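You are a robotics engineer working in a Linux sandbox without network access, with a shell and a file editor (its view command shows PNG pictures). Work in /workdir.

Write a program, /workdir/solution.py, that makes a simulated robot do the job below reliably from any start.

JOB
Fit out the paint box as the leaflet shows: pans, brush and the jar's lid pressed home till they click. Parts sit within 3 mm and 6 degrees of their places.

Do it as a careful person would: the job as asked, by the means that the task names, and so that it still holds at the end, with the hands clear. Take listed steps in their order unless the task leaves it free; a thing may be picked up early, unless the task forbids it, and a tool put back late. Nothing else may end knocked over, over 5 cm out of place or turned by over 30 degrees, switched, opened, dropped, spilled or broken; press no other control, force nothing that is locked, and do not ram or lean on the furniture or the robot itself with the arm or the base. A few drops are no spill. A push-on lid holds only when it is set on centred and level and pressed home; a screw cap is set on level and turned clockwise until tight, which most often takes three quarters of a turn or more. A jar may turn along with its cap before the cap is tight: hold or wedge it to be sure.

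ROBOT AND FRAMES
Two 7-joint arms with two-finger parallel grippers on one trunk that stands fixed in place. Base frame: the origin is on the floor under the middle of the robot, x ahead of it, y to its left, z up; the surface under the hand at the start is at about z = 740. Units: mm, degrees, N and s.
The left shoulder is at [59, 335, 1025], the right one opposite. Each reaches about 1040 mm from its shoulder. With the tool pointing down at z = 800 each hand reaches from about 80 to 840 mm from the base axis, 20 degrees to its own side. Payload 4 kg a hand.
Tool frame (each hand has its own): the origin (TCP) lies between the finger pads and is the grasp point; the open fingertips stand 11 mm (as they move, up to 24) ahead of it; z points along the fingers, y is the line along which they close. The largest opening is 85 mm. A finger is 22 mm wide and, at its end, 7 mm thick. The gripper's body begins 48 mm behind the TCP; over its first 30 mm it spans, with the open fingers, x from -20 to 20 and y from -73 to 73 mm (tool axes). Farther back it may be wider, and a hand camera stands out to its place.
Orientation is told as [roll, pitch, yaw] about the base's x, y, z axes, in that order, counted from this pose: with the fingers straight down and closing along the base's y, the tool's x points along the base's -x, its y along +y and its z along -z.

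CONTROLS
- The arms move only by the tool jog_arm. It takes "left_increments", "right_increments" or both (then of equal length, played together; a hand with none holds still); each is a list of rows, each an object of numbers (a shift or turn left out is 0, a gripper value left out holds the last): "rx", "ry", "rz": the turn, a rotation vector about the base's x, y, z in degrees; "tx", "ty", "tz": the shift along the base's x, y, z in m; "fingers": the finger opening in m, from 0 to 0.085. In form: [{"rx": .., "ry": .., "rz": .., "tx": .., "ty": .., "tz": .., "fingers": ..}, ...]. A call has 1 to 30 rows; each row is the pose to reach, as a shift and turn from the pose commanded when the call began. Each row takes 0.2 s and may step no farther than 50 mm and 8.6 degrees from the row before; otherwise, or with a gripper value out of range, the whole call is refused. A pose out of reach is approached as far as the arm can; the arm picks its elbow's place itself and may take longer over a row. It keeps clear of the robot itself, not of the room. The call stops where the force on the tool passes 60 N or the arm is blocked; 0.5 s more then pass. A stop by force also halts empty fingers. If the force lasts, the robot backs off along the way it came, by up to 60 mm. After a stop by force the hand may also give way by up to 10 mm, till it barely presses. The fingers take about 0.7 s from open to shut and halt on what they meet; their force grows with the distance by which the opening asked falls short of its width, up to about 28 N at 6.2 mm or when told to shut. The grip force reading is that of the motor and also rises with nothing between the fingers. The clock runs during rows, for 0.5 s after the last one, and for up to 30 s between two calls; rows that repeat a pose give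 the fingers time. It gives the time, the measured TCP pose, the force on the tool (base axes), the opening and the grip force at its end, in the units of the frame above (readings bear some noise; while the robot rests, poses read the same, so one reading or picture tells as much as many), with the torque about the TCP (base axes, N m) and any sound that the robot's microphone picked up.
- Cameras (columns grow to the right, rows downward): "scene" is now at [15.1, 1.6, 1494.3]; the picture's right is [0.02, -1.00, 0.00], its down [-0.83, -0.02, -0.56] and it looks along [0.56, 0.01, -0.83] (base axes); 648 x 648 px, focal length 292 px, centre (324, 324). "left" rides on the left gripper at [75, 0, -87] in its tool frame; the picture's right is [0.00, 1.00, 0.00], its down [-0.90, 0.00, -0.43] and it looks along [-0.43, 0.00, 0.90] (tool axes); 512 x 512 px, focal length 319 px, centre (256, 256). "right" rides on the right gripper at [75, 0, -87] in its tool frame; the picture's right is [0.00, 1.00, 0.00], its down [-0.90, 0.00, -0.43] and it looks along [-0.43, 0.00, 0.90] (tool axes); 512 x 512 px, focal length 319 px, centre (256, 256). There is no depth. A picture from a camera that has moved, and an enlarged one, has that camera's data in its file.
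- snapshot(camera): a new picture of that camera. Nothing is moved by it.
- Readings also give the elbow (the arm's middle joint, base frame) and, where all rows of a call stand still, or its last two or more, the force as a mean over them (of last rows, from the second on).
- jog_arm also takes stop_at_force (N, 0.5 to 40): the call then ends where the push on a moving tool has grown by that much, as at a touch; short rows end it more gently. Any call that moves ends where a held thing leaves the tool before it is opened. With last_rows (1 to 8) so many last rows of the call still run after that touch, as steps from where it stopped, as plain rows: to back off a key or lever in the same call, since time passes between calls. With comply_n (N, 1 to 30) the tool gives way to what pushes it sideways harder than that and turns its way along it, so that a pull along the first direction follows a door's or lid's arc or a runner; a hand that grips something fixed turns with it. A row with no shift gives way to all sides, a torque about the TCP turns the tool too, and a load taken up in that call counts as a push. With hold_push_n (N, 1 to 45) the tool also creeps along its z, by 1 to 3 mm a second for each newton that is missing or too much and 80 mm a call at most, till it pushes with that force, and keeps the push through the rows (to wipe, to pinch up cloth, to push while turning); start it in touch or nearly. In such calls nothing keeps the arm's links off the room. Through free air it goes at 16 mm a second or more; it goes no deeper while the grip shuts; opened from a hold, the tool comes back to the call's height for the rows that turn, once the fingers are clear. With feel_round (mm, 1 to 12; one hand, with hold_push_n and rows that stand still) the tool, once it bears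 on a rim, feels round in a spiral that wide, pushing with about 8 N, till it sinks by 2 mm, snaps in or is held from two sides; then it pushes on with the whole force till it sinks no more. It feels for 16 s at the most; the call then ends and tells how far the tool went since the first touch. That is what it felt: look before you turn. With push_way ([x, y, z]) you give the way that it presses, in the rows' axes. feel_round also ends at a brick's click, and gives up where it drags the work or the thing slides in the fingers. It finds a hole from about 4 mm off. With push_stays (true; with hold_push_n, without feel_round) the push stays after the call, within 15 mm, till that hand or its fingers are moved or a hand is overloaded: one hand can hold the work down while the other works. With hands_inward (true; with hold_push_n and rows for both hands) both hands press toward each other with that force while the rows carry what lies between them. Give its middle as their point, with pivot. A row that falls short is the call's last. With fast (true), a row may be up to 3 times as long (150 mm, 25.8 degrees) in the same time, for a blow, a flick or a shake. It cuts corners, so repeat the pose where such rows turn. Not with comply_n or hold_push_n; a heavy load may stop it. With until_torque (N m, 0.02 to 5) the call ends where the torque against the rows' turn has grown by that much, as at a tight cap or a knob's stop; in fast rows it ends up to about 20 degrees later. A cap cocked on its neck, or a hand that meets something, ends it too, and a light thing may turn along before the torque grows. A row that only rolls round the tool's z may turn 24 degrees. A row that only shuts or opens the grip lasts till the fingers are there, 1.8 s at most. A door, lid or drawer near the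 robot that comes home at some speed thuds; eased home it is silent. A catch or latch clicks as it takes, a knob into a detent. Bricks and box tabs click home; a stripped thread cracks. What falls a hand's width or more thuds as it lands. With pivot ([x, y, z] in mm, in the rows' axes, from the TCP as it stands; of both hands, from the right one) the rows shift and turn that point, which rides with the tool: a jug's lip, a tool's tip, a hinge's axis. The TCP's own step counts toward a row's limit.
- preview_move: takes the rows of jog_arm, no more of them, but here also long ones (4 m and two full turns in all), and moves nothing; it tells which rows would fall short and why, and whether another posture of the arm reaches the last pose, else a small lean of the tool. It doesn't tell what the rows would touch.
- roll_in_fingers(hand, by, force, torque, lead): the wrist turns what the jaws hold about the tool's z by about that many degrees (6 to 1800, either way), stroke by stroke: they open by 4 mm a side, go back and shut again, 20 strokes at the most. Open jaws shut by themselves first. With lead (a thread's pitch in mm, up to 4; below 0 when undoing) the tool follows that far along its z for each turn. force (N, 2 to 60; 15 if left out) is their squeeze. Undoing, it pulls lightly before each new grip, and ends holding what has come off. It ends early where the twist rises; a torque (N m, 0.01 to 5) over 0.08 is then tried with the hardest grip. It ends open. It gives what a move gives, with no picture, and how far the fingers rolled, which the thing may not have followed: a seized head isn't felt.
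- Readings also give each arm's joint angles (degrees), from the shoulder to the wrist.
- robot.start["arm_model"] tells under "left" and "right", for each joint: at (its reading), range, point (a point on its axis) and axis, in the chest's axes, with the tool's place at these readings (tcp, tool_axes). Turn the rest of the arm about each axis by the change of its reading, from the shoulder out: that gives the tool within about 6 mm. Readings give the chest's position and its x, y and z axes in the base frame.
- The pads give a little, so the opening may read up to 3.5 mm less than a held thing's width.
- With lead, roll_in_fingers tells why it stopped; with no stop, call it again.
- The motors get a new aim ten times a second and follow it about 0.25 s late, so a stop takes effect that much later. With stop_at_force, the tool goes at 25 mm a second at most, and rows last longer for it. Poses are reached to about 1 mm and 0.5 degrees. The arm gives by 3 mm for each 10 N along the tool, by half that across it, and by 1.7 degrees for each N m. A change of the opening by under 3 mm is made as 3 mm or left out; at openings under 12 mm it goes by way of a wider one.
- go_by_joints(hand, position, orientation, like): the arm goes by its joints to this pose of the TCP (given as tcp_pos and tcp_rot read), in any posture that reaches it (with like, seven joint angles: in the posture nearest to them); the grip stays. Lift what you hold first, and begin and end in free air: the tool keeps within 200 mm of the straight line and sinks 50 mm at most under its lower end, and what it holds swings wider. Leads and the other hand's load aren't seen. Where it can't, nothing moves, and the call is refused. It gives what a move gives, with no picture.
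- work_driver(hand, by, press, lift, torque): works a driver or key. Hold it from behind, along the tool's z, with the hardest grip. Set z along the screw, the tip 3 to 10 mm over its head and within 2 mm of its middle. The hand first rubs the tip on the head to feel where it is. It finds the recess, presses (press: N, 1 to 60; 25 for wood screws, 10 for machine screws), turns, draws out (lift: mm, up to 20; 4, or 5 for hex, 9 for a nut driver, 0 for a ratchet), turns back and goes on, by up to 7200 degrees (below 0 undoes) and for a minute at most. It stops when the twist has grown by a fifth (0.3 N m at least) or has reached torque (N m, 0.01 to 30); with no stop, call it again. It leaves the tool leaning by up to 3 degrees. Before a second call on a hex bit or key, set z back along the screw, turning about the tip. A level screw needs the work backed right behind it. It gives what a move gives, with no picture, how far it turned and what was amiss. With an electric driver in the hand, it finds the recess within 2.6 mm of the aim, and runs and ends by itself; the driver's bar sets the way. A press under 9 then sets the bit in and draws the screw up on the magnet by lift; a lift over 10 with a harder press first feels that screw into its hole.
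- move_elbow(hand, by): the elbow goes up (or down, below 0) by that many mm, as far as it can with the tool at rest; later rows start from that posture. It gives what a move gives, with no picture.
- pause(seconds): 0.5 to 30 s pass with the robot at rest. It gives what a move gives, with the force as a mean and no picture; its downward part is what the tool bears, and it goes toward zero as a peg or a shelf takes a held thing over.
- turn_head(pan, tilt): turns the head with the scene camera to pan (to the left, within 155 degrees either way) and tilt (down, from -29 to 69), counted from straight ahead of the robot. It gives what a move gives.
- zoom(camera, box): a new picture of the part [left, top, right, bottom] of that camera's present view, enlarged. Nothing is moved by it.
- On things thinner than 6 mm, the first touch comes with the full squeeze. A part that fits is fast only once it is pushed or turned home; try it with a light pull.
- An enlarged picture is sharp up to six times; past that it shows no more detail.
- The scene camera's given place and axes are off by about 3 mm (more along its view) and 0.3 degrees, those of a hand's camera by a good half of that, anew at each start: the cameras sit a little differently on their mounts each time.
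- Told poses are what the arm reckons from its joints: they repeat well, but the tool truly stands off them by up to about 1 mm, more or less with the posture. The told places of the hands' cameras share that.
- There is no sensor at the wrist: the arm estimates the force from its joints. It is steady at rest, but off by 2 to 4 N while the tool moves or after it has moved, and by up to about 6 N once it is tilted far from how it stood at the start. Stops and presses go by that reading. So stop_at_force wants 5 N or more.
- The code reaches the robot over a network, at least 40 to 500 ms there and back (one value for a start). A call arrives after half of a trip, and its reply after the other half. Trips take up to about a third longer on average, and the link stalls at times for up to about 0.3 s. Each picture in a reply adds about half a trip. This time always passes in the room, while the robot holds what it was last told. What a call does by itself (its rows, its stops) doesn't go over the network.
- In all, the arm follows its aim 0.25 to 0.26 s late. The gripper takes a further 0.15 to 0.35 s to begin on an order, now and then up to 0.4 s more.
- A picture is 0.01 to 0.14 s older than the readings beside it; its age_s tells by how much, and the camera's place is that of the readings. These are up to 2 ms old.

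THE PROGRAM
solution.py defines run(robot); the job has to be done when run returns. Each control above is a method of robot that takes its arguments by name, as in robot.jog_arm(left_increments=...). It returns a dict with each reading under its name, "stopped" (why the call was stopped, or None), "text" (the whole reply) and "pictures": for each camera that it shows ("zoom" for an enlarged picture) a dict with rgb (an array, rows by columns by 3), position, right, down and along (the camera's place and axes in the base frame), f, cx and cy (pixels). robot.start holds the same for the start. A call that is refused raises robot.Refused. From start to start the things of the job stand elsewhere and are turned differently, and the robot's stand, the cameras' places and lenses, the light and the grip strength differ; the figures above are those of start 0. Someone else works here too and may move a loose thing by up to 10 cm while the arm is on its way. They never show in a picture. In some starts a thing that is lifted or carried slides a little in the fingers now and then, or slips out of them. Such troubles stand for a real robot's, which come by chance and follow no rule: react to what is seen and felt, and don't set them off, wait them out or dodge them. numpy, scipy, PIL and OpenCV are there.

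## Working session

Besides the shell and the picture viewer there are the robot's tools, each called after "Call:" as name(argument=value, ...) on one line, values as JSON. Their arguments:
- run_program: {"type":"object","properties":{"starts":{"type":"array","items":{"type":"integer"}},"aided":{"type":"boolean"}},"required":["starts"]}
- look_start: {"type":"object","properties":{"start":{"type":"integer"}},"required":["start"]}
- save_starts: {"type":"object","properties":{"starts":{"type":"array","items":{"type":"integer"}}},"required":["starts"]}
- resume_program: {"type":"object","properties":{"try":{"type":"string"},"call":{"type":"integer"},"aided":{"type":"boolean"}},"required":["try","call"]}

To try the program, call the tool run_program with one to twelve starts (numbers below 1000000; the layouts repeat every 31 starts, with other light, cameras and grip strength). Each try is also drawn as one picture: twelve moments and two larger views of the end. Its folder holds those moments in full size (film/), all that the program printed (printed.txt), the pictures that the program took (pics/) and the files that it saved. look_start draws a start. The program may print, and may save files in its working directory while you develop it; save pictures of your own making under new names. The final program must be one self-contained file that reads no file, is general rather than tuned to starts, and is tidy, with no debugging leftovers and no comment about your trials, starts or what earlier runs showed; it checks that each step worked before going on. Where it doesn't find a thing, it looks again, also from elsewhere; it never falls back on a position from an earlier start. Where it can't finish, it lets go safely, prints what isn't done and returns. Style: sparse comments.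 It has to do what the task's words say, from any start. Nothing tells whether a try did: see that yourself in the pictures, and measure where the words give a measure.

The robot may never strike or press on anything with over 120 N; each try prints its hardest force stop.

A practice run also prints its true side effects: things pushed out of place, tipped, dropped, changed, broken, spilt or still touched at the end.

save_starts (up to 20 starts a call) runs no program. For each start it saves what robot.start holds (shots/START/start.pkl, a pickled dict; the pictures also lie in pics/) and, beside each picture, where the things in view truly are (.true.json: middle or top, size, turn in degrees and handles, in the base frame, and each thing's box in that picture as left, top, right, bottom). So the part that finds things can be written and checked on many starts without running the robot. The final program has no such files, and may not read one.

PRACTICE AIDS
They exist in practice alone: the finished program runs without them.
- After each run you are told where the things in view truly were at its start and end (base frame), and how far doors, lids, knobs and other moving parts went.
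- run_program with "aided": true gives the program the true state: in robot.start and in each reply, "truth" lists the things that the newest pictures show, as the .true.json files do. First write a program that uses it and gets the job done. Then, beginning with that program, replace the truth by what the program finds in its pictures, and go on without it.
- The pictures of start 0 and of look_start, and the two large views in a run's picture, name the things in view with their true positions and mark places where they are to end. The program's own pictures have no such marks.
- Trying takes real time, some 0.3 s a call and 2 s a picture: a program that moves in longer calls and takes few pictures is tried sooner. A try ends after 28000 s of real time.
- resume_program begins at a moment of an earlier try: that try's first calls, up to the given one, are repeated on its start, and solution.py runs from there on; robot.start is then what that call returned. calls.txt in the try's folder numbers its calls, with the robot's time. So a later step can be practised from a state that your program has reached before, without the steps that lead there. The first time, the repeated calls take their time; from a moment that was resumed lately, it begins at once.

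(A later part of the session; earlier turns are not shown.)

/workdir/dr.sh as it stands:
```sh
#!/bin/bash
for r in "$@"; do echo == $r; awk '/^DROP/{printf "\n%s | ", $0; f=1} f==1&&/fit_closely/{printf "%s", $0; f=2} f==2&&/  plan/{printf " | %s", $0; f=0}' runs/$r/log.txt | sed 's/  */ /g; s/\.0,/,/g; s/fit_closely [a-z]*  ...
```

```bash
cd /workdir; cat src/a_geom.py src/b_vision.py src/c_models.py
```

```text
"""Fits out the paint box as its leaflet shows. Lengths are in mm, angles in degrees."""
import itertools
import math
from contextlib import suppress
from dataclasses import dataclass
from functools import cache, cached_property

import cv2
import numpy as np
from scipy import ndimage
from scipy.optimize import least_squares
from scipy.spatial.transform import Rotation


# ---------------------------------------------------------------- geometry

def shift(x=0.0, y=0.0, z=0.0):
    pose = np.eye(4)
    pose[:3, 3] = x, y, z
    return pose


def twist(v):
    """The pose for a shift v[:3] and a rotation vector v[3:]."""
    pose = shift(*v[:3])
    pose[:3, :3] = Rotation.from_rotvec(v[3:], degrees=True).as_matrix()
    return pose


def untwist(pose):
    return np.r_[pose[:3, 3], Rotation.from_matrix(pose[:3, :3]).as_rotvec(degrees=True)]


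def turn(x=0.0, y=0.0, z=0.0):
    return twist([0, 0, 0, x, y, z])


def apply(pose, points):
    return np.asarray(points, float) @ pose[:3, :3].T + pose[:3, 3]


def yaw_of(pose):
    return math.degrees(math.atan2(pose[1, 0] - pose[0, 1], pose[0, 0] + pose[1, 1]))


def tilt_of(pose):
    return math.degrees(math.acos(min(1.0, pose[2, 2])))


def level(pose):
    return shift(*pose[:3, 3]) @ turn(z=yaw_of(pose))


def wrap(angle, period=360):
    return (angle + period / 2) % period - period / 2


def apart(a, b):
    return norm(a[:2, 3] - b[:2, 3])


inv, norm = np.linalg.inv, np.linalg.norm


@dataclass
class Solid:
    """A cuboid that spans low to high in the frame of pose."""
    pose: np.ndarray
    low: tuple
    high: tuple

    def moved(self, pose):
        return Solid(pose @ self.pose, self.low, self.high)

    @cached_property
    def bounds(self):
        corners = apply(self.pose, list(itertools.product(*zip(self.low, self.high))))
        return corners.min(0), corners.max(0)

    def skin(self, gap):
        axes = [np.linspace(a, b, math.ceil((b - a) / gap) + 1) for a, b in zip(self.low, self.high)]
        points = np.stack(np.meshgrid(*axes), -1).reshape(-1, 3)
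        return apply(self.pose, points[((points == self.low) | (points == self.high)).any(1)])

    def distance(self, points):
        local = apply(inv(self.pose), points)
        out = np.maximum(self.low - local, local - self.high)
        return norm(out.clip(0), axis=-1) + out.max(-1).clip(None, 0)

    def hides(self, points, eye, margin):
        back = inv(self.pose)
        local = apply(back, points)
        way = apply(back, eye) - local + 1e-9
        a, b = (np.subtract(self.low, margin) - local) / way, (np.add(self.high, margin) - local) / way
        return np.minimum(a, b).max(1).clip(0) < np.maximum(a, b).min(1).clip(None, 1)


def cuboid(xs, ys, zs):
    low, high = zip(sorted(xs), sorted(ys), sorted(zs))
    return Solid(np.eye(4), low, high)


def clearance(points, solids, enough=20.0):
    low, high, least = points.min(0) - enough, points.max(0) + enough, enough
    for solid in solids:
        if (solid.bounds[0] < high).all() and (solid.bounds[1] > low).all():
            least = min(least, solid.distance(points).min())
    return least


# ---------------------------------------------------------------- pictures and edge fitting

class Trouble(Exception):
    """A step didn't work."""


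class NotSeen(Trouble):
    pass


class View:
    def __init__(self, picture, mount=np.eye(4), white=1.0):
        self.rgb = (picture["rgb"] / white).astype(np.float32)
        self.told = shift(*picture["position"])
        axes = np.column_stack([picture[k] for k in ("right", "down", "along")])
        self.told[:3, :3] = Rotation.from_matrix(axes).as_matrix()
        self.pose = self.told @ mount
        self.eye = self.pose[:3, 3]
        self.f, self.centre = picture["f"], np.array([picture["cx"], picture["cy"]]) - 0.5

    def project(self, points):
        local = apply(inv(self.pose), points)
        return local[..., :2] / local[..., 2:].clip(1) * self.f + self.centre

    def onto(self, pixels, plane):
        """Where pixels lie in the xy plane of a frame, in that frame."""
        camera = inv(plane) @ self.pose
        rays = np.insert((np.asarray(pixels, float) - self.centre) / self.f, 2, 1, axis=-1) @ camera[:3, :3].T
        return camera[:3, 3] - rays * camera[2, 3] / rays[..., 2:]

    def inside(self, pixels, margin=2):
        return ((pixels > margin) & (pixels < len(self.rgb) - 1 - margin)).all(-1)

    def sample(self, pixels):
        x, y = np.float32(pixels[..., 0]), np.float32(pixels[..., 1])
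        return cv2.remap(self.rgb, x, y, cv2.INTER_LINEAR, borderMode=cv2.BORDER_REPLICATE)


GREY, BLUE, PAINT = (1 / 3, 1 / 3, 1 / 3), (0, 0, 1), (0, 0, 0)
UP = (0, 0, 1)
ANY = (0, 0, 0)


def edge(a, b, faces=UP, inner=ANY, tint=GREY, gap=1.5):
    """Samples of a straight edge, as rows of point, direction, faces, inner and tint.

    The edge shows where the direction `faces` points to the camera. Its signal is tint . rgb,
    which is higher on the side of `inner`, or changes either way if that is ANY.
    """
    a, b = np.array(a, float), np.array(b, float)
    count = max(2, int(norm(b - a) / gap))
    return np.array([[a + (b - a) * t, (b - a) / norm(b - a), faces, inner, tint]
                     for t in (np.arange(count) + 0.5) / count])


def ring(radius, z, y=0.0, faces=None, sign=0, tint=GREY, count=60):
    rows = []
    for a in np.arange(count) * 2 * math.pi / count:
        out = np.array([math.cos(a), math.sin(a), 0])
        rows.append([radius * out + (0, y, z), np.cross(UP, out), UP if faces is None else faces * out,
                     -sign * out, tint])
    return np.array(rows)


def outline(hx, hy, z, faces=None, sign=0, tint=GREY, corner=3.0, gap=1.5):
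    """The four sides of a rectangle; faces is 1 or -1 for sides that show from without or within."""
    rows = []
    for out, far, half in (((1, 0, 0), hx, hy), ((-1, 0, 0), hx, hy), ((0, 1, 0), hy, hx), ((0, -1, 0), hy, hx)):
        out = np.array(out, float)
        middle, along = far * out + (0, 0, z), np.cross(UP, out) * (half - corner)
        rows.append(edge(middle - along, middle + along, UP if faces is None else faces * out, -sign * out, tint, gap))
    return np.concatenate(rows)


def carried(edges, pose):
    edges = edges.copy()
    edges[:, :4] = edges[:, :4] @ pose[:3, :3].T
    edges[:, 0] += pose[:3, 3]
    return edges


class EdgeScan:
    """The picture's gradients across those edges of a model that show at a pose."""

    def __init__(self, view, edges, pose, solids, blockers, span):
        eye = apply(inv(pose), view.eye)
        edges = edges[((eye - edges[:, 0]) * edges[:, 2]).sum(1) > 0]
        edges = edges[view.inside(view.project(apply(pose, edges[:, 0])), 4)]
        for solid in solids:
            edges = edges[~solid.hides(edges[:, 0], eye, -0.3)]
        for solid in blockers:
            edges = edges[~solid.hides(apply(pose, edges[:, 0]), view.eye, 1.5)]
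        if len(edges) < 20:
            raise NotSeen("too few edges show")
        self.points, along, _, inner, tint = edges.transpose(1, 0, 2)
        self.pixels = view.project(apply(pose, self.points))

        def motion(step):
            return view.project(apply(pose, self.points + step)) - self.pixels

        tangent = motion(0.1 * along)
        tangent /= norm(tangent, axis=1, keepdims=True)
        self.normal = tangent[:, ::-1] * (1, -1)
        self.jacobian = np.column_stack([(motion(apply(twist(0.01 * e), self.points) - self.points) * self.normal).sum(1)
                                         for e in np.eye(6)]) * 100
        self.scale = view.f / np.median(norm(self.points - eye, axis=1))
        self.offsets = np.arange(-(reach := math.ceil(span * self.scale) + 4), reach + 0.1, 0.5)
        line = self.pixels[:, None] + self.normal[:, None] * self.offsets[:, None]
        rgb = sum(view.sample(line + k * tangent[:, None]) for k in (-1.5, 0, 1.5)) / 3
        slope = 2 * ndimage.gaussian_filter1d((rgb * tint[:, None]).sum(2), 2, order=1, mode="nearest")
        slope /= ndimage.uniform_filter1d(rgb.mean(2), 17) + 15
        sign = np.sign((motion(0.1 * inner) * self.normal).sum(1))[:, None] * inner.any(1)[:, None]
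        self.slope = np.where(sign == 0, abs(slope), (sign * slope).clip(0))

    def search(self, steps):
        """The twist among steps that lays most of the model on edges, and its score."""
        some = np.linspace(0, len(self.slope) - 1, min(160, len(self.slope))).astype(int)
        strength = self.slope[some] / (self.slope[some] + 0.03)
        strength = ndimage.maximum_filter1d(strength, 1 + 2 * round(0.8 * self.scale))
        scores = np.zeros(len(steps))
        for row, jacobian in zip(strength, self.jacobian[some]):
            scores += row.take((steps @ (2 * jacobian) + (0.5 - 2 * self.offsets[0])).astype(int), mode="clip")
        return steps[scores.argmax()], scores.max() / len(some)

    def nearest(self, width):
        """Each sample's offset to the likeliest edge within about width pixels, and its weight."""
        left, mid, right = self.slope[:, :-2], self.slope[:, 1:-1], self.slope[:, 2:]
        likely = (mid > left) * (mid >= right) * mid / (mid + 0.1) * np.exp(-0.5 * (self.offsets[1:-1] / width) ** 2)
        rows, best = np.arange(len(mid)), likely.argmax(1)
        a, b, c = left[rows, best], mid[rows, best], right[rows, best]
        offset = self.offsets[best + 1] + (0.25 * (a - c) / (a - 2 * b + c - 1e-9)).clip(-0.5, 0.5)
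        return offset, (likely.max(1) > 1e-3) * b ** 2 / (b ** 2 + 0.015 ** 2)


def grid(*reaches):
    """Twists on a grid, from (reach, step) for each of the six freedoms or 0 for a fixed one."""
    axes = [np.arange(-r[0], r[0] + 1e-6, r[1]) if r else [0.0] for r in reaches]
    return np.stack(np.meshgrid(*axes), -1).reshape(-1, 6)


def refine(view, edges, pose, sigma, solids=(), blockers=(), prior=None, spans=(1.5, 1.0, 0.6, 0.4, 0.3)):
    """Fits a model's edges to a picture; gives the pose and the share of them that were found."""
    prior = pose if prior is None else prior
    stiffness = np.diag(1 / np.square(sigma))
    for span in spans:
        scan = EdgeScan(view, edges, pose, solids, blockers, 2 * span)
        width = max(span * scan.scale, 1.2)
        offset, weight = scan.nearest(width)
        away, step = untwist(inv(prior) @ pose), np.zeros(6)
        for soft in np.geomspace(2 * width, max(0.7, 0.4 * width), 6):
            w = weight / (1 + ((offset - scan.jacobian @ step) / soft) ** 2) ** 2 * min(1, 60 / len(weight))
            a = scan.jacobian.T * w
            step = np.linalg.solve(a @ scan.jacobian + stiffness, a @ offset - stiffness @ away)
        pose = pose @ twist(step)
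    miss = (offset - scan.jacobian @ step) / max(0.9, 0.22 * scan.scale)
    return pose, np.mean((weight > 0.3) / (1 + miss ** 4))




# ---------------------------------------------------------------- the things of the job

# The box's frame: origin under its middle, x towards the row of cells, y to the first cell.
BOARD_Z, TABLE_Z = 746.0, 740.0
FLOOR = 4.0
CELLS = [(42.1, (3.5 - i) * 32.8) for i in range(8)]
JAR_POCKET, DISH_POCKET = (-25.5, -94.3), (-15.5, 61.6)
CLIPS = [(-56.0, 6.0), (-56.0, 70.0)]


def box_model():
    edges, solids = [], [cuboid((-72, 72), (-138, 138), (0, FLOOR))]

    def wall(xs, ys, top, sides, bright=1):
        solid = cuboid(xs, ys, (0, top))
        solids.append(solid)
        low, high = np.array(solid.low), np.array(solid.high)
        across = int(np.argmin((high - low)[:2]))
        inset = 2 * np.eye(3)[1 - across]
        for side in sides:
            a, b = low + inset, high - inset
            a[across] = b[across] = (high if side > 0 else low)[across]
            out = side * np.eye(3)[across]
            edges.append(edge((*a[:2], top), (*b[:2], top), UP if bright > 0 else -out, -bright * out, gap=4))
            edges.append(edge((*a[:2], 5), (*b[:2], 5), out, out, gap=4))

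    for x, y in CELLS:
        wall((x - 26.9, x - 22.94), (y - 14.5, y + 14.5), 10, (-1, 1))
        wall((x + 22.94, x + 26.9), (y - 14.5, y + 14.5), 10, (-1,))
    for i in range(9):
        y = (i - 4) * 32.8
        wall((19.2, 65), (y - 1.93, y + 1.93), 10, (1,) if i == 0 else (-1,) if i == 8 else (-1, 1))
    for (x, y), hx, hy, top in ((JAR_POCKET, 21.35, 21.35, 14.3), (DISH_POCKET, 24.5, 60.3, 10.1)):
        for s in (-1, 1):
            wall((x - hx, x + hx), (y + s * hy, y + s * (hy + 2.9)), top, (-1, 1))
            for t in (-1, 1):
                wall((x + t * hx, x + t * (hx + 2.9)), (y + s * 12, y + s * (hy + 2.9)), top, (-1, 1))
    wall((-72, -68.8), (-135, 135), 8.2, (1,), -1)
    for s in (-1, 1):
        wall((-68, 14), (s * 134.9, s * 138), 8.2, (-s,), -1)
    solids += [cuboid((x - 6, x + 6), (y - 3, y + 3), (0, 14)) for x, y in CLIPS]
    return np.concatenate(edges), solids


BOX_EDGES, BOX_SOLIDS = box_model()
BOARD = cuboid((-180, 140), (-380, 380), (-6, 0))
BOX_LEDGE = cuboid((-76, 76), (-142, 142), (0, 4.3))
CORNER_STOPS = [cuboid((56 * s, 83 * s), (122 * t, 149 * t), (0, 6)) for s in (-1, 1) for t in (-1, 1)]
BRUSH_RESTS = [cuboid((-116, -96), (y - 5, y + 5), (0, 13)) for y in (-228, -292)]

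# The leaflet's frame: origin amid the row of pans in its view from above, on the leaning sheet.
SWATCH_PITCH, SWATCH_HEIGHT = 14.6, 55.5
LEAFLET = Solid(turn(y=28.8), (-3, -78, -65), (40, 348, 243))
SHEET = apply(LEAFLET.pose, [(0, -75, -62), (0, 345, -62), (0, 345, 240), (0, -75, 240)])
LEAFLET_EDGES = np.concatenate([edge(a, b, (-1, 0, 1), SHEET.mean(0) - (a + b) / 2, BLUE, 10)
                                for a, b in zip(SHEET, np.roll(SHEET, 1, 0))])


@dataclass(eq=False)
class Kind:
    """A sort of part. Its origin is on top of the gripped body; in the box the fingers close along its x."""
    edges: np.ndarray
    solids: list
    patch: tuple  # half sizes of the face that it is spotted by, and the gap to the background
    search: np.ndarray  # twists tried on a rough pose
    sigma: tuple  # how far a fit may stray from it
    height: float  # of the origin over the foot
    symmetry: float  # the least turn that leaves it alike
    widths: tuple  # along x and, if it can be held so, along y
    dip: float  # how far under the origin the fingertips go
    sink: float  # from first meeting its place to home
    clicks: bool
    core: tuple = ()  # solids that hide its own edges


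def brush_edges():
    rows = [edge((-1.2, 80, 0), (1.2, 80, 0), UP, (0, -1, 0), PAINT, 0.3)]
    profile = [(79, 1.7), (60, 2.75), (50, 3.1), (40, 3.3), (20, 3.4), (-38, 3.4)]
    for s in (-1, 1):
        rows += [edge((s * r0, y0, 0), (s * r1, y1, 0), UP, (-s, 0, 0), PAINT, 3)
                 for (y0, r0), (y1, r1) in zip(profile, profile[1:])]
        rows.append(edge((s * 3.2, -42, 0), (s * 3.1, -60, 0), UP, (-s, 0, 0), BLUE, 3))
    rows.append(edge((-1.5, -40, 3.2), (1.5, -40, 3.2), UP, (0, 1, 0), PAINT, 0.35))
    rows.append(edge((-1.5, -61.7, 2.9), (1.5, -61.7, 2.9), UP, (0, 1, 0), BLUE, 0.35))
    return np.concatenate(rows)


PAN = Kind(
    edges=np.concatenate([outline(21.2, 12.72, 0, 1, 1, PAINT), outline(20.95, 12.47, -0.97, -1, 1, PAINT),
                          outline(22.5, 13.97, -0.05, -1, 1, BLUE, gap=2), outline(22.4, 13.9, 0, 1, 1, gap=2),
                          outline(21.3, 12.73, -14, 1, gap=3)]),
    solids=[cuboid((-22.5, 22.5), (-14, 14), (-14, 0))], patch=(19, 10.5, 4),
    search=grid((6, 1), (6, 1), (6, 6), 0, 0, (12, 3)), sigma=(9, 9, 6, 10, 10, 12),
    height=14, symmetry=180, widths=(45, 28), dip=7, sink=6, clicks=True)
BRUSH = Kind(
    edges=brush_edges(), solids=[cuboid((-3.5, 3.5), (-80, 80), (-3.5, 3.5))], patch=(2.5, 55, 3),
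    search=grid((4, 0.7), (10, 1), (6, 3), 0, 0, (4, 0.5)), sigma=(5, 8, 4, 1, 0.01, 5),
    height=3.5, symmetry=360, widths=(7,), dip=3.5, sink=6, clicks=True)
DISH = Kind(
    edges=np.concatenate([outline(23.95, 60, 0, -1, 1, BLUE, gap=3), outline(23.65, 59.7, 0, 1, 1, gap=3),
                          outline(23.65, 59.65, -16, 1, gap=4), *(ring(17.43, 0, y, count=36) for y in (-38, 0, 38))]),
    solids=[cuboid((-24, 24), (-60, 60), (-16, 0))], patch=(21, 56, 6),
    search=grid((7.5, 1.25), (7.5, 1.25), (6, 3), 0, 0, (4, 1)), sigma=(6, 6, 6, 5, 5, 5),
    height=16, symmetry=180, widths=(48,), dip=7.5, sink=6, clicks=False)
JAR = Kind(
    edges=np.concatenate([ring(11.96, 10.07, sign=-1), ring(14.1, 10.07, count=30), outline(21, 21, 0, -1, gap=2),
                          outline(20.4, 20.4, 0.27, 1, 1, gap=2), outline(20.6, 20.6, -28, 1, corner=5, gap=3)]),
    solids=[cuboid((-21, 21), (-21, 21), (-28, 0)), cuboid((-11, 11), (-11, 11), (0, 10))], patch=(17, 17, 20),
    search=grid((12, 1.2), (12, 1.2), (6, 3), 0, 0, (9, 3)), sigma=(6, 6, 6, 4, 4, 8),
    height=28, symmetry=90, widths=(42,), dip=13, sink=10, clicks=False,
    core=(cuboid((-19, 19), (-19, 19), (-27, -1)), cuboid((-10, 10), (-10, 10), (-1, 9))))
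LID = Kind(
    edges=np.concatenate([ring(18, -0.3, faces=-1, sign=1, tint=BLUE, count=80),
                          ring(18.05, 0.1, faces=1, sign=1, count=80), ring(17.95, -12.8, faces=1)]),
    solids=[cuboid((-x, x), (-y, y), (-12.8, 0)) for x, y in ((17.5, 9), (14, 14), (9, 17.5))], patch=(12, 12, 8),
    search=grid((7, 1), (7, 1), (6, 3), 0, 0, 0), sigma=(6, 6, 6, 10, 10, 0.01),
    height=12.8, symmetry=15, widths=(36,), dip=9, sink=7.5, clicks=True)
PAN_PAINT = ~PAN.edges[:, 4].any(1)
BRUSH_HUE, JAR_HUE = 358, 203


@dataclass(eq=False)
class Part:
    name: str
    kind: Kind
    home: np.ndarray  # in the box's frame
    hue: float = None
    pose: np.ndarray = None
    pressed: bool = False  # with the fingertips, since it was last held
    clicked: bool = False
    seated: bool = False

    @cached_property
    def edges(self):
        """The kind's edges; those marked PAINT respond to the part's hue."""
        edges = self.kind.edges.copy()
        if self.hue is not None:
            colour = cv2.cvtColor(np.float32([[[self.hue, 1, 1]]]), cv2.COLOR_HSV2RGB)[0, 0]
            edges[~edges[:, 4].any(1), 4] = (colour - colour.mean()) / norm(colour - colour.mean())
        return edges

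    def solids(self, pose=None):
        pose = self.pose if pose is None else pose
        return [] if pose is None else [solid.moved(pose) for solid in self.kind.solids]


def parts_in_order(hues):
    pans = [Part(f"pan {i + 1}", PAN, shift(*cell, FLOOR + PAN.height), hue)
            for i, (cell, hue) in enumerate(zip(CELLS, hues))]
    return pans + [Part("brush", BRUSH, shift(*np.mean(CLIPS, axis=0), 11.7), BRUSH_HUE),
                   Part("mixing dish", DISH, shift(*DISH_POCKET, FLOOR + DISH.height)),
                   Part("jar", JAR, shift(*JAR_POCKET, FLOOR + JAR.height), JAR_HUE),
                   Part("lid", LID, shift(*JAR_POCKET, 47.3))]
```

```bash
cd /workdir; cat src/d_find.py src/e_arm.py
```

```text
# ---------------------------------------------------------------- finding things

class Plan:
    """A picture laid flat on the level plane through a point; what blockers hide is blank."""

    def __init__(self, view, middle, reach, blockers=(), step=2.0):
        self.step = step
        span = np.arange(-reach, reach, step)
        self.points = np.stack(np.meshgrid(span, span, [0.0], indexing="ij"), -1)[:, :, 0] + middle
        pixels = view.project(self.points)
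        self.shown = view.inside(pixels)
        for solid in blockers:
            self.shown[self.shown] = ~solid.hides(self.points[self.shown], view.eye, 1)
        if not self.shown.any():
            raise NotSeen("the place is out of view")
        self.rgb = view.sample(pixels)
        self.hue, self.saturation, _ = cv2.split(cv2.cvtColor(self.rgb, cv2.COLOR_RGB2HSV))

    def likeness(self, hue):
        if hue is None:
            light = np.log(self.rgb[..., 2] + 10)
            return np.where(self.shown, light, np.median(light[self.shown]))
        return self.shown * self.saturation * np.exp(-0.5 * (wrap(self.hue - hue) / 9) ** 2)

    def match(self, signal, groups, yaws, count=3):
        """The poses, best first, at which the first group of rectangles outshines each other group."""
        size = len(signal)

        def mean(image, x, y, hx, hy):
            blurred = cv2.blur(image, (2 * int(hy / self.step) + 1, 2 * int(hx / self.step) + 1))
            return np.roll(blurred, (-round(x / self.step), -round(y / self.step)), (0, 1))

        scores = []
        for yaw in yaws:
            m = cv2.getRotationMatrix2D((size / 2, size / 2), -float(yaw), 1)
            turned = cv2.warpAffine(np.float32(signal), m, (size, size), borderMode=cv2.BORDER_REPLICATE)
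            means = [sum(mean(turned, *rectangle) for rectangle in group) / len(group) for group in groups]
            scores.append(cv2.warpAffine(means[0] - np.max(means[1:], axis=0), m, (size, size),
                                         flags=cv2.WARP_INVERSE_MAP | cv2.INTER_LINEAR))
        return self.peaks(scores, yaws, count)

    def peaks(self, scores, yaws, count):
        best = np.max(scores, axis=0) * self.shown
        peaks = np.argwhere((best == ndimage.maximum_filter(best, round(40 / self.step))) & (best > 0.08))
        peaks = sorted(map(tuple, peaks), key=lambda p: -best[p])[:count]
        return [(shift(*self.points[p]) @ turn(z=yaws[np.argmax([s[p] for s in scores])]), best[p]) for p in peaks]

    def patches(self, hue, hx, hy, gap):
        sides = [[side] for s in (-1, 1) for side in ((s * (hx + gap + 3), 0, 3, hy), (0, s * (hy + gap + 3), hx, 3))]
        yaws = np.linspace(0, 180, round(max(hx, hy) ** 0.5 * 6), endpoint=False) if hx != hy else [0, 45]
        return self.match(self.likeness(hue), [[(0, 0, hx, hy)]] + sides, yaws)

    def outlines(self, edges, yaws):
        """The poses at which level edges run best along the picture's, however faint those are."""
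        dx, dy = np.gradient(ndimage.gaussian_filter(np.log(self.rgb.mean(2) + 10), 0.6))
        # Squared, a direction and its opposite are the same number.
        runs = -(dx + 1j * dy) ** 2 / (dx ** 2 + dy ** 2 + 0.01 ** 2) * self.shown
        scores = []
        for yaw in yaws:
            points, along = carried(edges, turn(z=yaw))[:, :2, :2].transpose(1, 0, 2)
            cells = np.round(points / self.step).astype(int)
            scores.append(sum((np.roll(runs, -cell, (0, 1)) * complex(a, -b) ** 2).real
                              for cell, (a, b) in zip(cells, along)) / len(edges))
        return self.peaks(scores, yaws, 2)


def fit_box(view, guess, blockers, reach, sigma=(5, 5, 5, 1, 1, 1), contents=()):
    edges = np.concatenate([BOX_EDGES] + [carried(part.edges[PAN_PAINT][::2], part.home)
                                          for part in contents if part.kind is PAN])
    solids = BOX_SOLIDS + [solid for part in contents for solid in part.solids(shift(z=-1) @ part.home)]
    steps = grid((reach, 1), (reach, 1), (min(reach // 3, 4) * 1.5, 1.5), 0, 0, (min(reach // 3, 3), 0.5))
    step, _ = EdgeScan(view, edges, guess, solids, blockers, reach + 8).search(steps)
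    pose, share = refine(view, edges, guess @ twist(step), sigma, solids, blockers, guess)
    if share < 0.35:
        raise NotSeen("the box doesn't show")
    return pose, share


def find_box(view, middle):
    fits = []
    for guess, _ in Plan(view, (*middle, BOARD_Z + 8), 600, step=4).patches(None, 62, 128, 8):
        for flip in (0, 180):
            with suppress(NotSeen):
                fits.append(fit_box(view, guess @ shift(z=-8) @ turn(z=flip), (), 12))
    if not fits:
        raise NotSeen("the box isn't found")
    return max(fits, key=lambda fit: fit[1])[0]


def white_of(view, box):
    """The colour of the box's bare floor, scaled to a mean of one."""
    pixels = view.project(apply(box, list(itertools.product(range(-55, 10, 8), range(-60, -8, 8), [FLOOR]))))
    if not view.inside(pixels).any():
        raise NotSeen("the box's floor is out of view")
    colour = np.median(view.sample(pixels[view.inside(pixels)][None])[0], axis=0)
    return colour / colour.mean()


def read_leaflet(view, box):
    """Finds the leaflet by the row of pans in its view from above; gives its pose and their hues."""
    middles = (3.5 - np.arange(8)) * SWATCH_PITCH
    groups = [[(0, y, 7, 4) for y in middles], [(0, y + SWATCH_PITCH / 2, 7, 1) for y in middles],
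              [(24, 0, 3, 55)], [(-24, 0, 3, 55)]]
    plan = Plan(view, (*apply(box, (190, 0, 0))[:2], TABLE_Z + SWATCH_HEIGHT), 400, step=1.4)
    for row, _ in plan.match(plan.saturation * plan.shown, groups, yaw_of(box) + np.arange(-12, 13, 2)):
        spots = apply(row, [[(x, y + dy, 0) for x in range(-6, 7, 2) for dy in (-2, 0, 2)] for y in middles])
        colours = np.median(view.sample(view.project(spots)), axis=1)
        hues, saturation, _ = cv2.cvtColor(colours[None], cv2.COLOR_RGB2HSV)[0].T
        if saturation.min() > 0.3 and np.sort(abs(wrap(hues - hues[:, None])))[:, 1].min() > 12:
            scan = EdgeScan(view, LEAFLET_EDGES, row, (), (), 60)
            step, _ = scan.search(grid((12, 2), (12, 2), 0, 0, 0, (9, 0.5)))
            return refine(view, LEAFLET_EDGES, row @ twist(step), (9, 9, 3, 0.2, 1, 3), spans=(6, 3, 2))[0], hues.tolist()
    raise NotSeen("the leaflet can't be read")


def fit_part(view, part, guess, blockers, sigma):
    """Fits a lying part's pose near a guess; gives it and the share of its edges that were found."""
    kind, edges = part.kind, part.edges
    pose = guess @ twist(EdgeScan(view, edges, guess, kind.core, blockers, 16).search(kind.search)[0])
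    if kind is PAN:
        pose, _ = refine(view, edges[PAN_PAINT], pose, sigma, (), blockers, spans=(4, 2.5, 1.5, 1))
        return refine(view, edges, pose, sigma, (), blockers, guess, spans=(0.8, 0.5, 0.4, 0.3))
    return refine(view, edges, pose, sigma, kind.core, blockers, guess, spans=(2.5, 1.5, 1.0, 0.6, 0.4, 0.3))


def best_fit(view, part, guesses, blockers, sigma):
    best = None, 0.0
    for guess in guesses:
        with suppress(NotSeen):
            best = max(best, fit_part(view, part, guess, blockers, sigma), key=lambda fit: fit[1])
        if best[1] > 0.85:
            break
    return best


def find_part(view, part, middle, reach, blockers):
    """Where a part lies, taken as level, and a score for that."""
    kind, found = part.kind, []
    plan = Plan(view, (*middle, BOARD_Z + (9 if kind is BRUSH else kind.height - 1)), reach, blockers)
    for spot, score in plan.patches(part.hue, *kind.patch):
        if kind is BRUSH:
            guesses = [spot @ turn(z=a) @ shift(y=-y) for y in (10, 25) for a in (0, 180)]
        else:
            guesses = [spot @ turn(z=a) for a in (range(0, 90, 18) if kind is JAR else [0])]
        pose, share = best_fit(view, part, guesses, blockers, np.minimum(kind.sigma, (20, 20, 1, 1, 1, 20)))
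        if pose is not None:
            found.append((score * (share ** 2 if part.hue is None else (1 + share) / 2), pose))
    score, pose = max(found, key=lambda item: item[0], default=(0, None))
    if score < 0.17:
        raise NotSeen(f"{part.name} isn't seen")
    return pose, score


def fit_closely(view, part, rough, blockers):
    """A part's pose in all six freedoms, from an enlarged picture."""
    if part.kind is BRUSH:
        tilts = [flip @ turn(x=pitch) for pitch in (0, 8, -8) for flip in (turn(), shift(y=40) @ turn(z=180))]
    else:
        tilts = [turn()] + [turn(z=a) @ turn(x=13) @ turn(z=-a) for a in range(0, 360, 60)]
    ray = view.eye - rough[:3, 3]
    guesses = [shift(*(rise * ray / ray[2])) @ rough @ tilt for tilt in tilts for rise in (0, 12, 24, 36)]
    return best_fit(view, part, guesses, blockers, part.kind.sigma)


def find_outline(view, part, middle, reach, blockers):
    """Where a part lies on or among things of its own colour."""
    kind, spots = part.kind, []
    top = kind.edges[abs(kind.edges[:, 0, 2]) < 1]
    yaws = np.arange(0, kind.symmetry, 15 if kind is LID else 4)
    for rise in (2, 10, 18, 34):
        plan = Plan(view, (*middle, BOARD_Z + kind.height + rise), reach, blockers, 1.5)
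        spots += plan.outlines(top[::len(top) // 60], yaws)
    for spot, score in sorted(spots, key=lambda item: -item[1]):
        if score > 0.5 and (fit := fit_closely(view, part, spot, blockers))[1] > 0.72:
            return fit[0]
    raise NotSeen(f"{part.name} isn't seen")


def fit_held(view, part, hand, load, blockers):
    """A held part's pose in the hand. It can only slide and swivel between the pads."""
    edges = carried(part.edges, load)
    core = [solid.moved(load) for solid in part.kind.core]
    best, merit = None, 0.45
    for swivel in (0, -12, 12, -24, 24):
        with suppress(NotSeen):
            guess = hand @ shift(z=-15) @ turn(y=swivel) @ shift(z=15)
            scan = EdgeScan(view, edges, guess, core, blockers, 16)
            pose = guess @ twist(scan.search(grid((8, 0.8), (0.8, 0.8), (6, 1), 0, (6, 2), (1, 1)))[0])
            pose, share = refine(view, edges, pose, (5, 0.7, 5, 1, 4, 1), core, blockers, hand)
            share -= abs(untwist(inv(hand) @ pose)[4]) / 120
            if share > merit:
                best, merit = pose, share
        if merit > 0.8:
            break
    if best is None:
        raise NotSeen(f"{part.name} doesn't show in the hand")
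    return inv(hand) @ best @ load, merit


def mount_from(sightings):
    """A hand camera's mounting error and the box's pose, from (view, the box as fitted in it)."""
    def misfit(v):
        box = shift(v[6], v[7], BOARD_Z) @ turn(z=v[8])
        errors = [untwist(inv(box) @ view.told @ twist(v[:6]) @ inv(view.pose) @ seen) for view, seen in sightings]
        return np.r_[np.ravel(np.divide(errors, (0.4, 0.4, 0.4, 0.1, 0.1, 0.1))), v[:6] / (1.5, 1.5, 2, 0.2, 0.2, 0.2)]

    first = sightings[0][1]
    v = least_squares(misfit, np.r_[np.zeros(6), first[:2, 3], yaw_of(first)]).x
    if abs(misfit(v)).max() > 5:
        raise NotSeen("the views of the box disagree")
    return twist(v[:6]), shift(v[6], v[7], BOARD_Z) @ turn(z=v[8])


# ---------------------------------------------------------------- the robot

# A hand's frame: origin at the TCP, z back along the fingers, y the way they close, the camera towards -x.
WRIST = 309.5
REACH = 724.0
PAD = 11.0
HAND_CAMERA = cuboid((-92, -45), (-24, 24), (72, 115))


def fingertip(opening):
    return 11 + 57.15 * (math.sqrt(1 - (opening / 114.3 - 0.0932) ** 2) - 0.7598)


def hand_solids(opening):
    tip, half = -fingertip(opening), opening / 2
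    solids = [cuboid((-20, 20), (-73, 73), (48, 78)), cuboid((-45, 45), (-50, 50), (78, 200))]
    for s in (-1, 1):
        solids += [cuboid((-PAD, PAD), (s * half, s * (half + 8)), (tip, tip + 20)),
                   cuboid((-14, 14), (s * half, s * (half + 17)), (tip + 20, tip + 38)),
                   cuboid((-20, 20), (s * half, s * (half + 31)), (tip + 38, 48))]
    return solids


@cache
def hand_points(opening):
    return np.concatenate([solid.skin(5 if solid.low[2] < -5 else 20) for solid in hand_solids(opening) + [HAND_CAMERA]])


@dataclass
class Grip:
    pose: np.ndarray  # of the hand in the part's frame
    width: float
    cost: float
    fits_box: bool


@cache
def grips(kind, depth=1.0, aside=0.0):
    """The ways to hold a kind of part, with the hand leaning about the line along which it closes.

    depth is the share of the usual dip, aside the share of the way from the part's middle to its end.
    """
    found, dip = [], depth * kind.dip
    for across, width in enumerate(kind.widths):
        for yaw, lean in itertools.product(range(0, 360, np.clip(kind.symmetry, 30, 180)), range(-32, 33, 4)):
            slope = math.tan(math.radians(abs(lean)))
            if dip < 9 * slope:
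                continue
            # The patch where pad and part overlap is centred on the point of the grip.
            length = min(2 * PAD, dip / (slope + 1e-9))
            rest = dip - length * slope
            side, corner = math.copysign(1, lean), length * (dip + 2 * rest) / (3 * (dip + rest))
            along = turn(z=90 * (1 - across)) @ shift(aside * kind.solids[0].high[1 - across])
            pose = (along @ turn(z=yaw) @ shift(side * corner, 0, -dip) @ turn(y=lean)
                    @ shift(-side * PAD, 0, fingertip(width)))
            found.append(Grip(pose, width, abs(lean) / 2, not across and abs(lean) <= 20))
    return found


class Link:
    """The robot's controls and its newest readings."""

    def __init__(self, robot):
        self.robot, self.readings = robot, dict(robot.start)
        self.latched = False  # the part in work was heard to click home
        self.loosened = False  # another one was heard to come loose

    def call(self, control, **arguments):
        try:
            reply = getattr(self.robot, control)(**arguments)
        except self.robot.Refused as why:
            raise Trouble(f"{control} was refused: {why}") from None
        self.readings.update(reply)
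        heard = str(reply.get("heard"))
        self.loosened |= "pop" in heard and not self.latched
        self.latched = "snap" in heard or "click" in heard or (self.latched and "pop" not in heard)
        return reply


class Camera:
    def __init__(self, link, name):
        self.link, self.name, self.mount, self.white = link, name, np.eye(4), 1.0
        self.whole = View(link.robot.start["pictures"][name])

    def snapshot(self):
        self.whole = View(self.link.call("snapshot", camera=self.name)["pictures"][self.name], self.mount, self.white)
        return self.whole

    def zoom(self, points):
        """An enlarged picture that holds these points, as they would show in the last whole one."""
        pixels, full = self.whole.project(points), len(self.whole.rgb)
        size = int(np.clip(np.ptp(pixels, axis=0).max(), full / 5, full))
        left, top = (int(u) for u in ((pixels.min(0) + pixels.max(0) - size) / 2).clip(0, full - size))
        reply = self.link.call("zoom", camera=self.name, box=[left, top, left + size, top + size])
        return View(reply["pictures"]["zoom"], self.mount, self.white)


class Arm:
    def __init__(self, link, side):
        self.link, self.side, self.sign = link, side, 1 if side == "left" else -1
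        self.shoulder = np.add(link.readings["chest position"], (59, self.sign * 335, 0))
        self.rest = shift(420, self.sign * 500, 950) @ turn(z=self.sign * 90)
        self.camera = Camera(link, side)
        self.lens = inv(self.pose) @ self.camera.whole.told
        self.held, self.load = None, None  # the part in the fingers and its pose in the hand

    def reading(self, name):
        return self.link.readings[f"{self.side}_{name}"]

    @property
    def pose(self):
        pose = shift(*self.reading("tcp_pos"))
        pose[:3, :3] = Rotation.from_euler("xyz", self.reading("tcp_rot"), degrees=True).as_matrix()
        return pose

    def solids(self):
        return [solid.moved(self.pose) for solid in hand_solids(self.reading("opening") + 2)]

    def zoom(self, points):
        return self.camera.zoom(apply(self.camera.whole.told @ inv(self.pose @ self.lens), points))

    def yaw(self, pose):
        """A pose's yaw, counted the way round that the last joint can turn."""
        return self.sign * ((self.sign * yaw_of(pose) + 40) % 360 - 40)

    def strain(self, pose, reach=REACH):
        """How near the arm is to its limits at a pose; infinite beyond them."""
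        wrist = pose[:3, 3] + WRIST * pose[:3, 2] - self.shoulder
        length = norm(wrist)
        roll = self.sign * (self.yaw(pose) - math.degrees(math.atan2(wrist[1], wrist[0])))
        if not (300 < length < reach and 15 < roll < 260 and pose[2, 2] > 0.72):
            return math.inf
        return max(0, length - 700) / 4 + max(0, abs(roll - 135) - 80) / 8

    def aimed(self, point, yaw, height):
        """A pose over a point, leaning towards the shoulder as far as it must to reach."""
        way = point[:2] - self.shoulder[:2]
        axis = np.array([way[1], -way[0]]) / norm(way)
        for lean in range(0, 44, 4):
            pose = shift(*point) @ turn(*(lean * axis)) @ turn(z=yaw) @ shift(z=height)
            if self.strain(pose, REACH - 10) < math.inf:
                return pose
        raise Trouble(f"the {self.side} hand can't look there")

    def between(self, start, goal, step):
        """Poses from start to goal, at most step mm and 7 degrees apart."""
        a, b = (np.r_[untwist(p @ turn(z=-self.yaw(p))), self.yaw(p)] for p in (start, goal))
        count = math.ceil(max(norm((b - a)[:3]) / step, (norm((b - a)[3:6]) + abs(b[6] - a[6])) / 7, 1))
        return [twist(v[:6]) @ turn(z=v[6]) for v in np.linspace(a, b, count + 1)[1:]]

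    def jog(self, poses, opening=None, **options):
        start, rows = self.pose, []
        for pose in poses:
            step = np.r_[(pose - start)[:3, 3] / 1000, untwist(pose @ inv(start))[3:]]
            rows.append(dict(zip(("tx", "ty", "tz", "rx", "ry", "rz"), step.tolist())))
            if opening is not None:
                rows[-1]["fingers"] = opening / 1000
        reply = self.link.call("jog_arm", **{f"{self.side}_increments": rows}, **options)
        if self.held and (self.reading("opening") < min(self.held.kind.widths) - 4.5
                          or "left the tool" in str(reply["stopped"])):
            self.held.pose, self.held = self.pose @ self.load, None
            raise Trouble("the part slipped out of the fingers")
        return reply["stopped"]

    def move(self, *goals, opening=None):
        """Goes through free air by way of these poses."""
        poses = []
        for start, goal in zip((self.pose, *goals), goals):
            poses += self.between(start, goal, 35) + [goal]
        for first in range(0, len(poses) - 1, 22):
            some = poses[:-1][first:first + 22]
            stopped = self.jog(some, opening)
            if stopped or norm((self.pose - some[-1])[:3, 3]) > 12:
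                raise Trouble(f"the {self.side} arm didn't get there ({stopped or 'out of reach'})")

    def feel(self, goal, force, step=1.5):
        """Goes towards a pose till the push has grown by force; tells whether it met something."""
        step = max(step, norm((goal - self.pose)[:3, 3]) / 28)
        if self.jog(self.between(self.pose, goal, step), stop_at_force=force):
            return True
        short = (self.pose - goal)[:3, 3]
        if norm(short) > 2:
            self.jog([shift(*short) @ self.pose])  # rows count from the aim, so this eases the push
        return norm(short) > 2

    def fingers(self, opening):
        self.jog([self.pose], opening)

    def straighten(self):
        """Takes the resting pose, in the posture that the reach checks assume."""
        self.link.call("go_by_joints", hand=self.side, position=self.rest[:3, 3].tolist(),
                       orientation=[0, 0, self.sign * 90], like=[-40, 20, -20, 103, 8, 59, 107])
```

```bash
cd /workdir; ./dr.sh 021_start38 021_start54 021_start55 021_start58 021_start60 021_start75; echo; for s in 38 54 55 58 60 75; do echo "-- $s"; cat runs/021_start$s/printed.txt | cut -c1-150 | head -20; done; grep -h insp runs/02[01]_*/log.txt | grep -v inspect | awk '{n=$2; print n, $NF}' | sort | awk '{if(!($1 in m)||$2<m[$1])m[$1]=$2; c[$1]++} END{for(k in m)print k, m[k], c[k]}'
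```

```text
== 021_start38

brush [-73.0 -60.9 34.5] | [617.5 -11.3 749.2 -0.5 0. 0.0] q0.7 truth [618, -13, 751.0] y-90.0 t15 err [-0.4 1.6 -1.7] 2.8s | plan None 3.1s
mixing dish [-7.3 28.8 70.9] |  [684.0 88.1 770.5 -0.3 -0.6 0.3] q0.9 truth [684, 87, 763.0] y-90.0 t0 err [0.1 1.1 -0.4] 0.1s | plan left lean 0.0  w48 op64 yaw 90 spot None 
jar [-25.4 -94.2 60. ] | [666.2 -30.3 786.5 -0.0 0.1 91.0] q0.8 truth [666, -29, 778.0] y91.0 t0 err [0.2 -1.3 0.0] 6.0s | plan right lean 0.0  w42 op58 yaw -89 spot None 0.1s
lid [-25.5 -94.2 72.8 ] | [667.9 -34.9 795. -1.1 -1.8 0. ] q0.8 truth [668, -35, 788.0] y105.0 t0 err [0.1 -0.0 0.6 ] 0.1s | plan right lean 0.0  w36 op52 yaw -60 spot None 0.
== 021_start54

brush [-78.0 -94.3 34.2] | [567.2 -126.2 748.3 -0.3 -0.0 -0.3] q0.8 truth [567, -128, 752.0] y-90.0 t15 err [0.2 1.7 -3.6] 0.3s | plan None 5.4s
mixing dish [-15.4 61.6 44. ] |  [628.4 19.0 768.7 -2.1 -0.1 0.2] q0.9 truth [628, 18, 761.0] y-90.0 t2 err [0.4 0.7 -0.2] 0.1s | plan left lean 28.0  w48 op64 yaw 90 spot [51
jar [-25.4 -94.3 60. ] | [616.7 -138.6 781.4 10.7 -10.5 89.1] q0.7 truth [618, -137, 774.0] y-90.0 t13 err [-1.2 0.3 -0.8] 4.9s | plan right lean 0.0  w42 op58 yaw -180 spot N
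lid [-25.5 -94.3 72.8] | [617.6 -127.7 798.1 -18.4 8.1 44.5] q0.8 truth [618, -131, 792.0] y86.0 t18 err [-0.4 1.1 0.1] 0.2s | plan right lean 0.0  w36 op52 yaw -135 spot None
== 021_start55

brush [-66.8 -28.1 34.9] | [578.8 -71.1 751.3 7.4 0.1 3.4] q0.8 truth [579, -74, 757.0] y-87.0 t53 err [-0.1 2.8 -5.6] 2.7s | plan left lean 8.0  w7 op23 yaw 93 spot [514.6 -0
mixing dish [1.4 -67.4 52. ] |  [643.3 -112.1 777.6 0.2 -5.6 -0.5] q0.9 truth [644, -112, 770.0] y-91.0 t7 err [0.1 -0.0 -0.2] 0.1s | plan right lean 0.0  w48 op64 yaw -91 spo
jar [-25.5 -94.3 60. ] | [617.2 -134.7 777.9 0.2 -0.0 90.6] q0.8 truth [618, -135, 769.0] y-89.0 t0 err [-0.7 0.2 0.4 ] 9.6s | plan right lean 0.0  w36 op52 yaw -120 spot None
lid [-25.5 -94.3 72.8] | [618.4 -134.8 795.6 0.0 -0.5 0. ] q0.9 truth [619, -136, 788.0] y-42.0 t0 err [-0.5 1.1 1.2] 0.1s | plan right lean 0.0  w36 op52 yaw -60 spot None 0.
== 021_start58

brush [-61.4 4.8 35.3] | [586.4 88.9 756.5 -0.5 0.0 0.0] q0.8 truth [586, 89, 757.0] y-90.0 t15 err [0.4 -0.0 -0.4] 2.5s | plan left lean 0.0  w7 op13 yaw 90 spot [514.9 0.4 -
mixing dish [-14.7 26.8 44.4 ] |  [627.4 89.0 770.7 -0.8 0.6 176.0] q1.0 truth [629, 89, 763.0] y-94.0 t0 err [-1.4 0. -0.2] 0.1s | plan left lean 0.0  w48 op64 yaw 86 spot No
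jar [16.9 -132.1 58.4] | [670.6 -106.4 808.1 13.1 6.9 0.1] q0.3 truth [653, -112, 767.0] y-160.0 t90 err [16.6 7.4 32.8] 5.1s | plan right lean 0.0  w42 op58 yaw -168 spot Non
lid [-25.1 -113.0 69.8] | [633.0 77.8 766.3 -6.9 13.1 -0.0] q0.6 truth [616, -51, 764.0] y-72.0 t26 err [15.6 128.1 -3.8] 2.3s | plan right lean 0.0  w36 op42 yaw -150 spot No
== 021_start60

brush [-83.5 -127.6 33.8] | [544.6 -209.1 749.2 0.1 -0.0 -6.0] q0.9 truth [544, -209, 749.0] y-96.0 t165 err [0.6 -0.1 0.2] 0.1s | plan right lean 0.0  w7 op13 yaw -96 spot No
mixing dish [35.1 -43.5 115.9] |  [673.5 -128.1 779.5 -1.0 -0.4 148.3] q0.9 truth [673, -128, 772.0] y-121.0 t0 err [0.6 -0.1 -0.4] 0.2s | plan right lean 0.0  w48 op64 yaw -1
jar [-28.1 -123.8 58.9] | [615.5 -226.2 785.4 8.7 0.2 -29.5] q0.6 truth [615, -224, 776.0] y-31.0 t9 err [0.8 -0.9 1.0] 12.1s | plan right lean 0.0  w42 op58 yaw -212 spot Non
lid [-25.4 -109.0 70.8] | [619.1 -240.6 768.8 19.6 -0.1 -0.0] q0.9 truth [619, -240, 758.0] y-175.0 t159 err [0.2 1.5 4.7] 0.6s | plan right lean 0.0  w36 op52 yaw -60 spot No
== 021_start75

brush [-83.9 -127.6 33.9] | [558.7 -279.1 749.8 0.7 -0. 0.0] q0.8 truth [559, -280, 749.0] y-90.0 t15 err [-0.2 0.8 0.8] 5.4s | plan right lean 0.0  w7 op23 yaw -90 spot [514.
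mixing dish [7.9 -67.5 70.9] |  [649.7 -215.4 779.1 -6.2 -0.8 176.5] q0.9 truth [651, -216, 771.0] y87.0 t8 err [-0.6 0.6 0.1] 0.1s | plan right lean 0.0  w48 op64 yaw -93 spo
jar [-22.5 -112.9 59.2] | [615.2 -237.8 782.7 -14.2 13.0 80. ] q0.8 truth [617, -242, 775.0] y-9.0 t18 err [-1.8 1.5 -0.3 ] 3.0s | plan right lean 0.0  w42 op58 yaw -189 spot 
lid [-24.4 -134.3 67.4] | [616.0 -316.5 759.6 -4.2 5.2 0.3] q0.9 truth [617, -317, 752.0] y-13.0 t180 err [-1.5 -0.0 1.2] 2.2s | plan right lean 0.0  w36 op52 yaw -60 spot Non

-- 38
pan 4: pan 4 isn't between the fingers as it should be
brush: test drop
mixing dish: test drop
jar: test drop
lid: test drop
The paint box is fitted out.
calls 351 t 751.0
-- 54
brush: test drop
mixing dish: test drop
jar: test drop
lid: test drop
jar: jar isn't found
jar: jar isn't found
jar: jar isn't found
jar: jar isn't found
jar: jar isn't found
jar: jar isn't found
GAVE UP jar can't be fitted
Not done: jar
calls 512 t 997.7
-- 55
pan 1: pan 1 isn't between the fingers as it should be
brush: test drop
mixing dish: test drop
jar: test drop
lid: test drop
jar: jar isn't found
jar: jar isn't found
jar: jar isn't found
jar: jar isn't found
jar: jar isn't found
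jar: jar isn't found
GAVE UP jar can't be fitted
Not done: jar
calls 471 t 852.8
-- 58
pan 4: the part slipped out of the fingers
brush: test drop
GAVE UP brush can't be fitted
mixing dish: test drop
mixing dish: the part slipped out of the fingers
jar: test drop
jar: jar isn't where it was
jar: jar isn't where it was
jar: jar isn't where it was
jar: jar isn't where it was
jar: jar isn't where it was
GAVE UP jar can't be fitted
lid: test drop
lid: lid isn't where it was
lid: lid meets nothing at its place
lid: lid meets nothing at its place
lid: lid meets nothing at its place
lid: lid meets nothing at its place
GAVE UP lid can't be fitted
Not done: brush, jar, lid
-- 60
pan 5: the part slipped out of the fingers
brush: test drop
mixing dish: test drop
jar: test drop
lid: test drop
lid: lid doesn't go into its place
lid: lid doesn't go into its place
lid: lid doesn't go into its place
lid: lid doesn't go into its place
lid: lid doesn't go into its place
GAVE UP lid can't be fitted
Not done: lid
calls 394 t 802.5
-- 75
pan 8: pan 8 isn't between the fingers as it should be
brush: test drop
mixing dish: test drop
jar: test drop
lid: test drop
lid: lid doesn't go into its place
lid: lid doesn't go into its place
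lid: lid doesn't go into its place
lid: lid doesn't go into its place
lid: lid doesn't go into its place
GAVE UP lid can't be fitted
Not done: lid
calls 461 t 932.3
pan 0.68 88
jar 0.46 7
mixing 0.85 11
lid 0.88 5
brush 0.64 9
```

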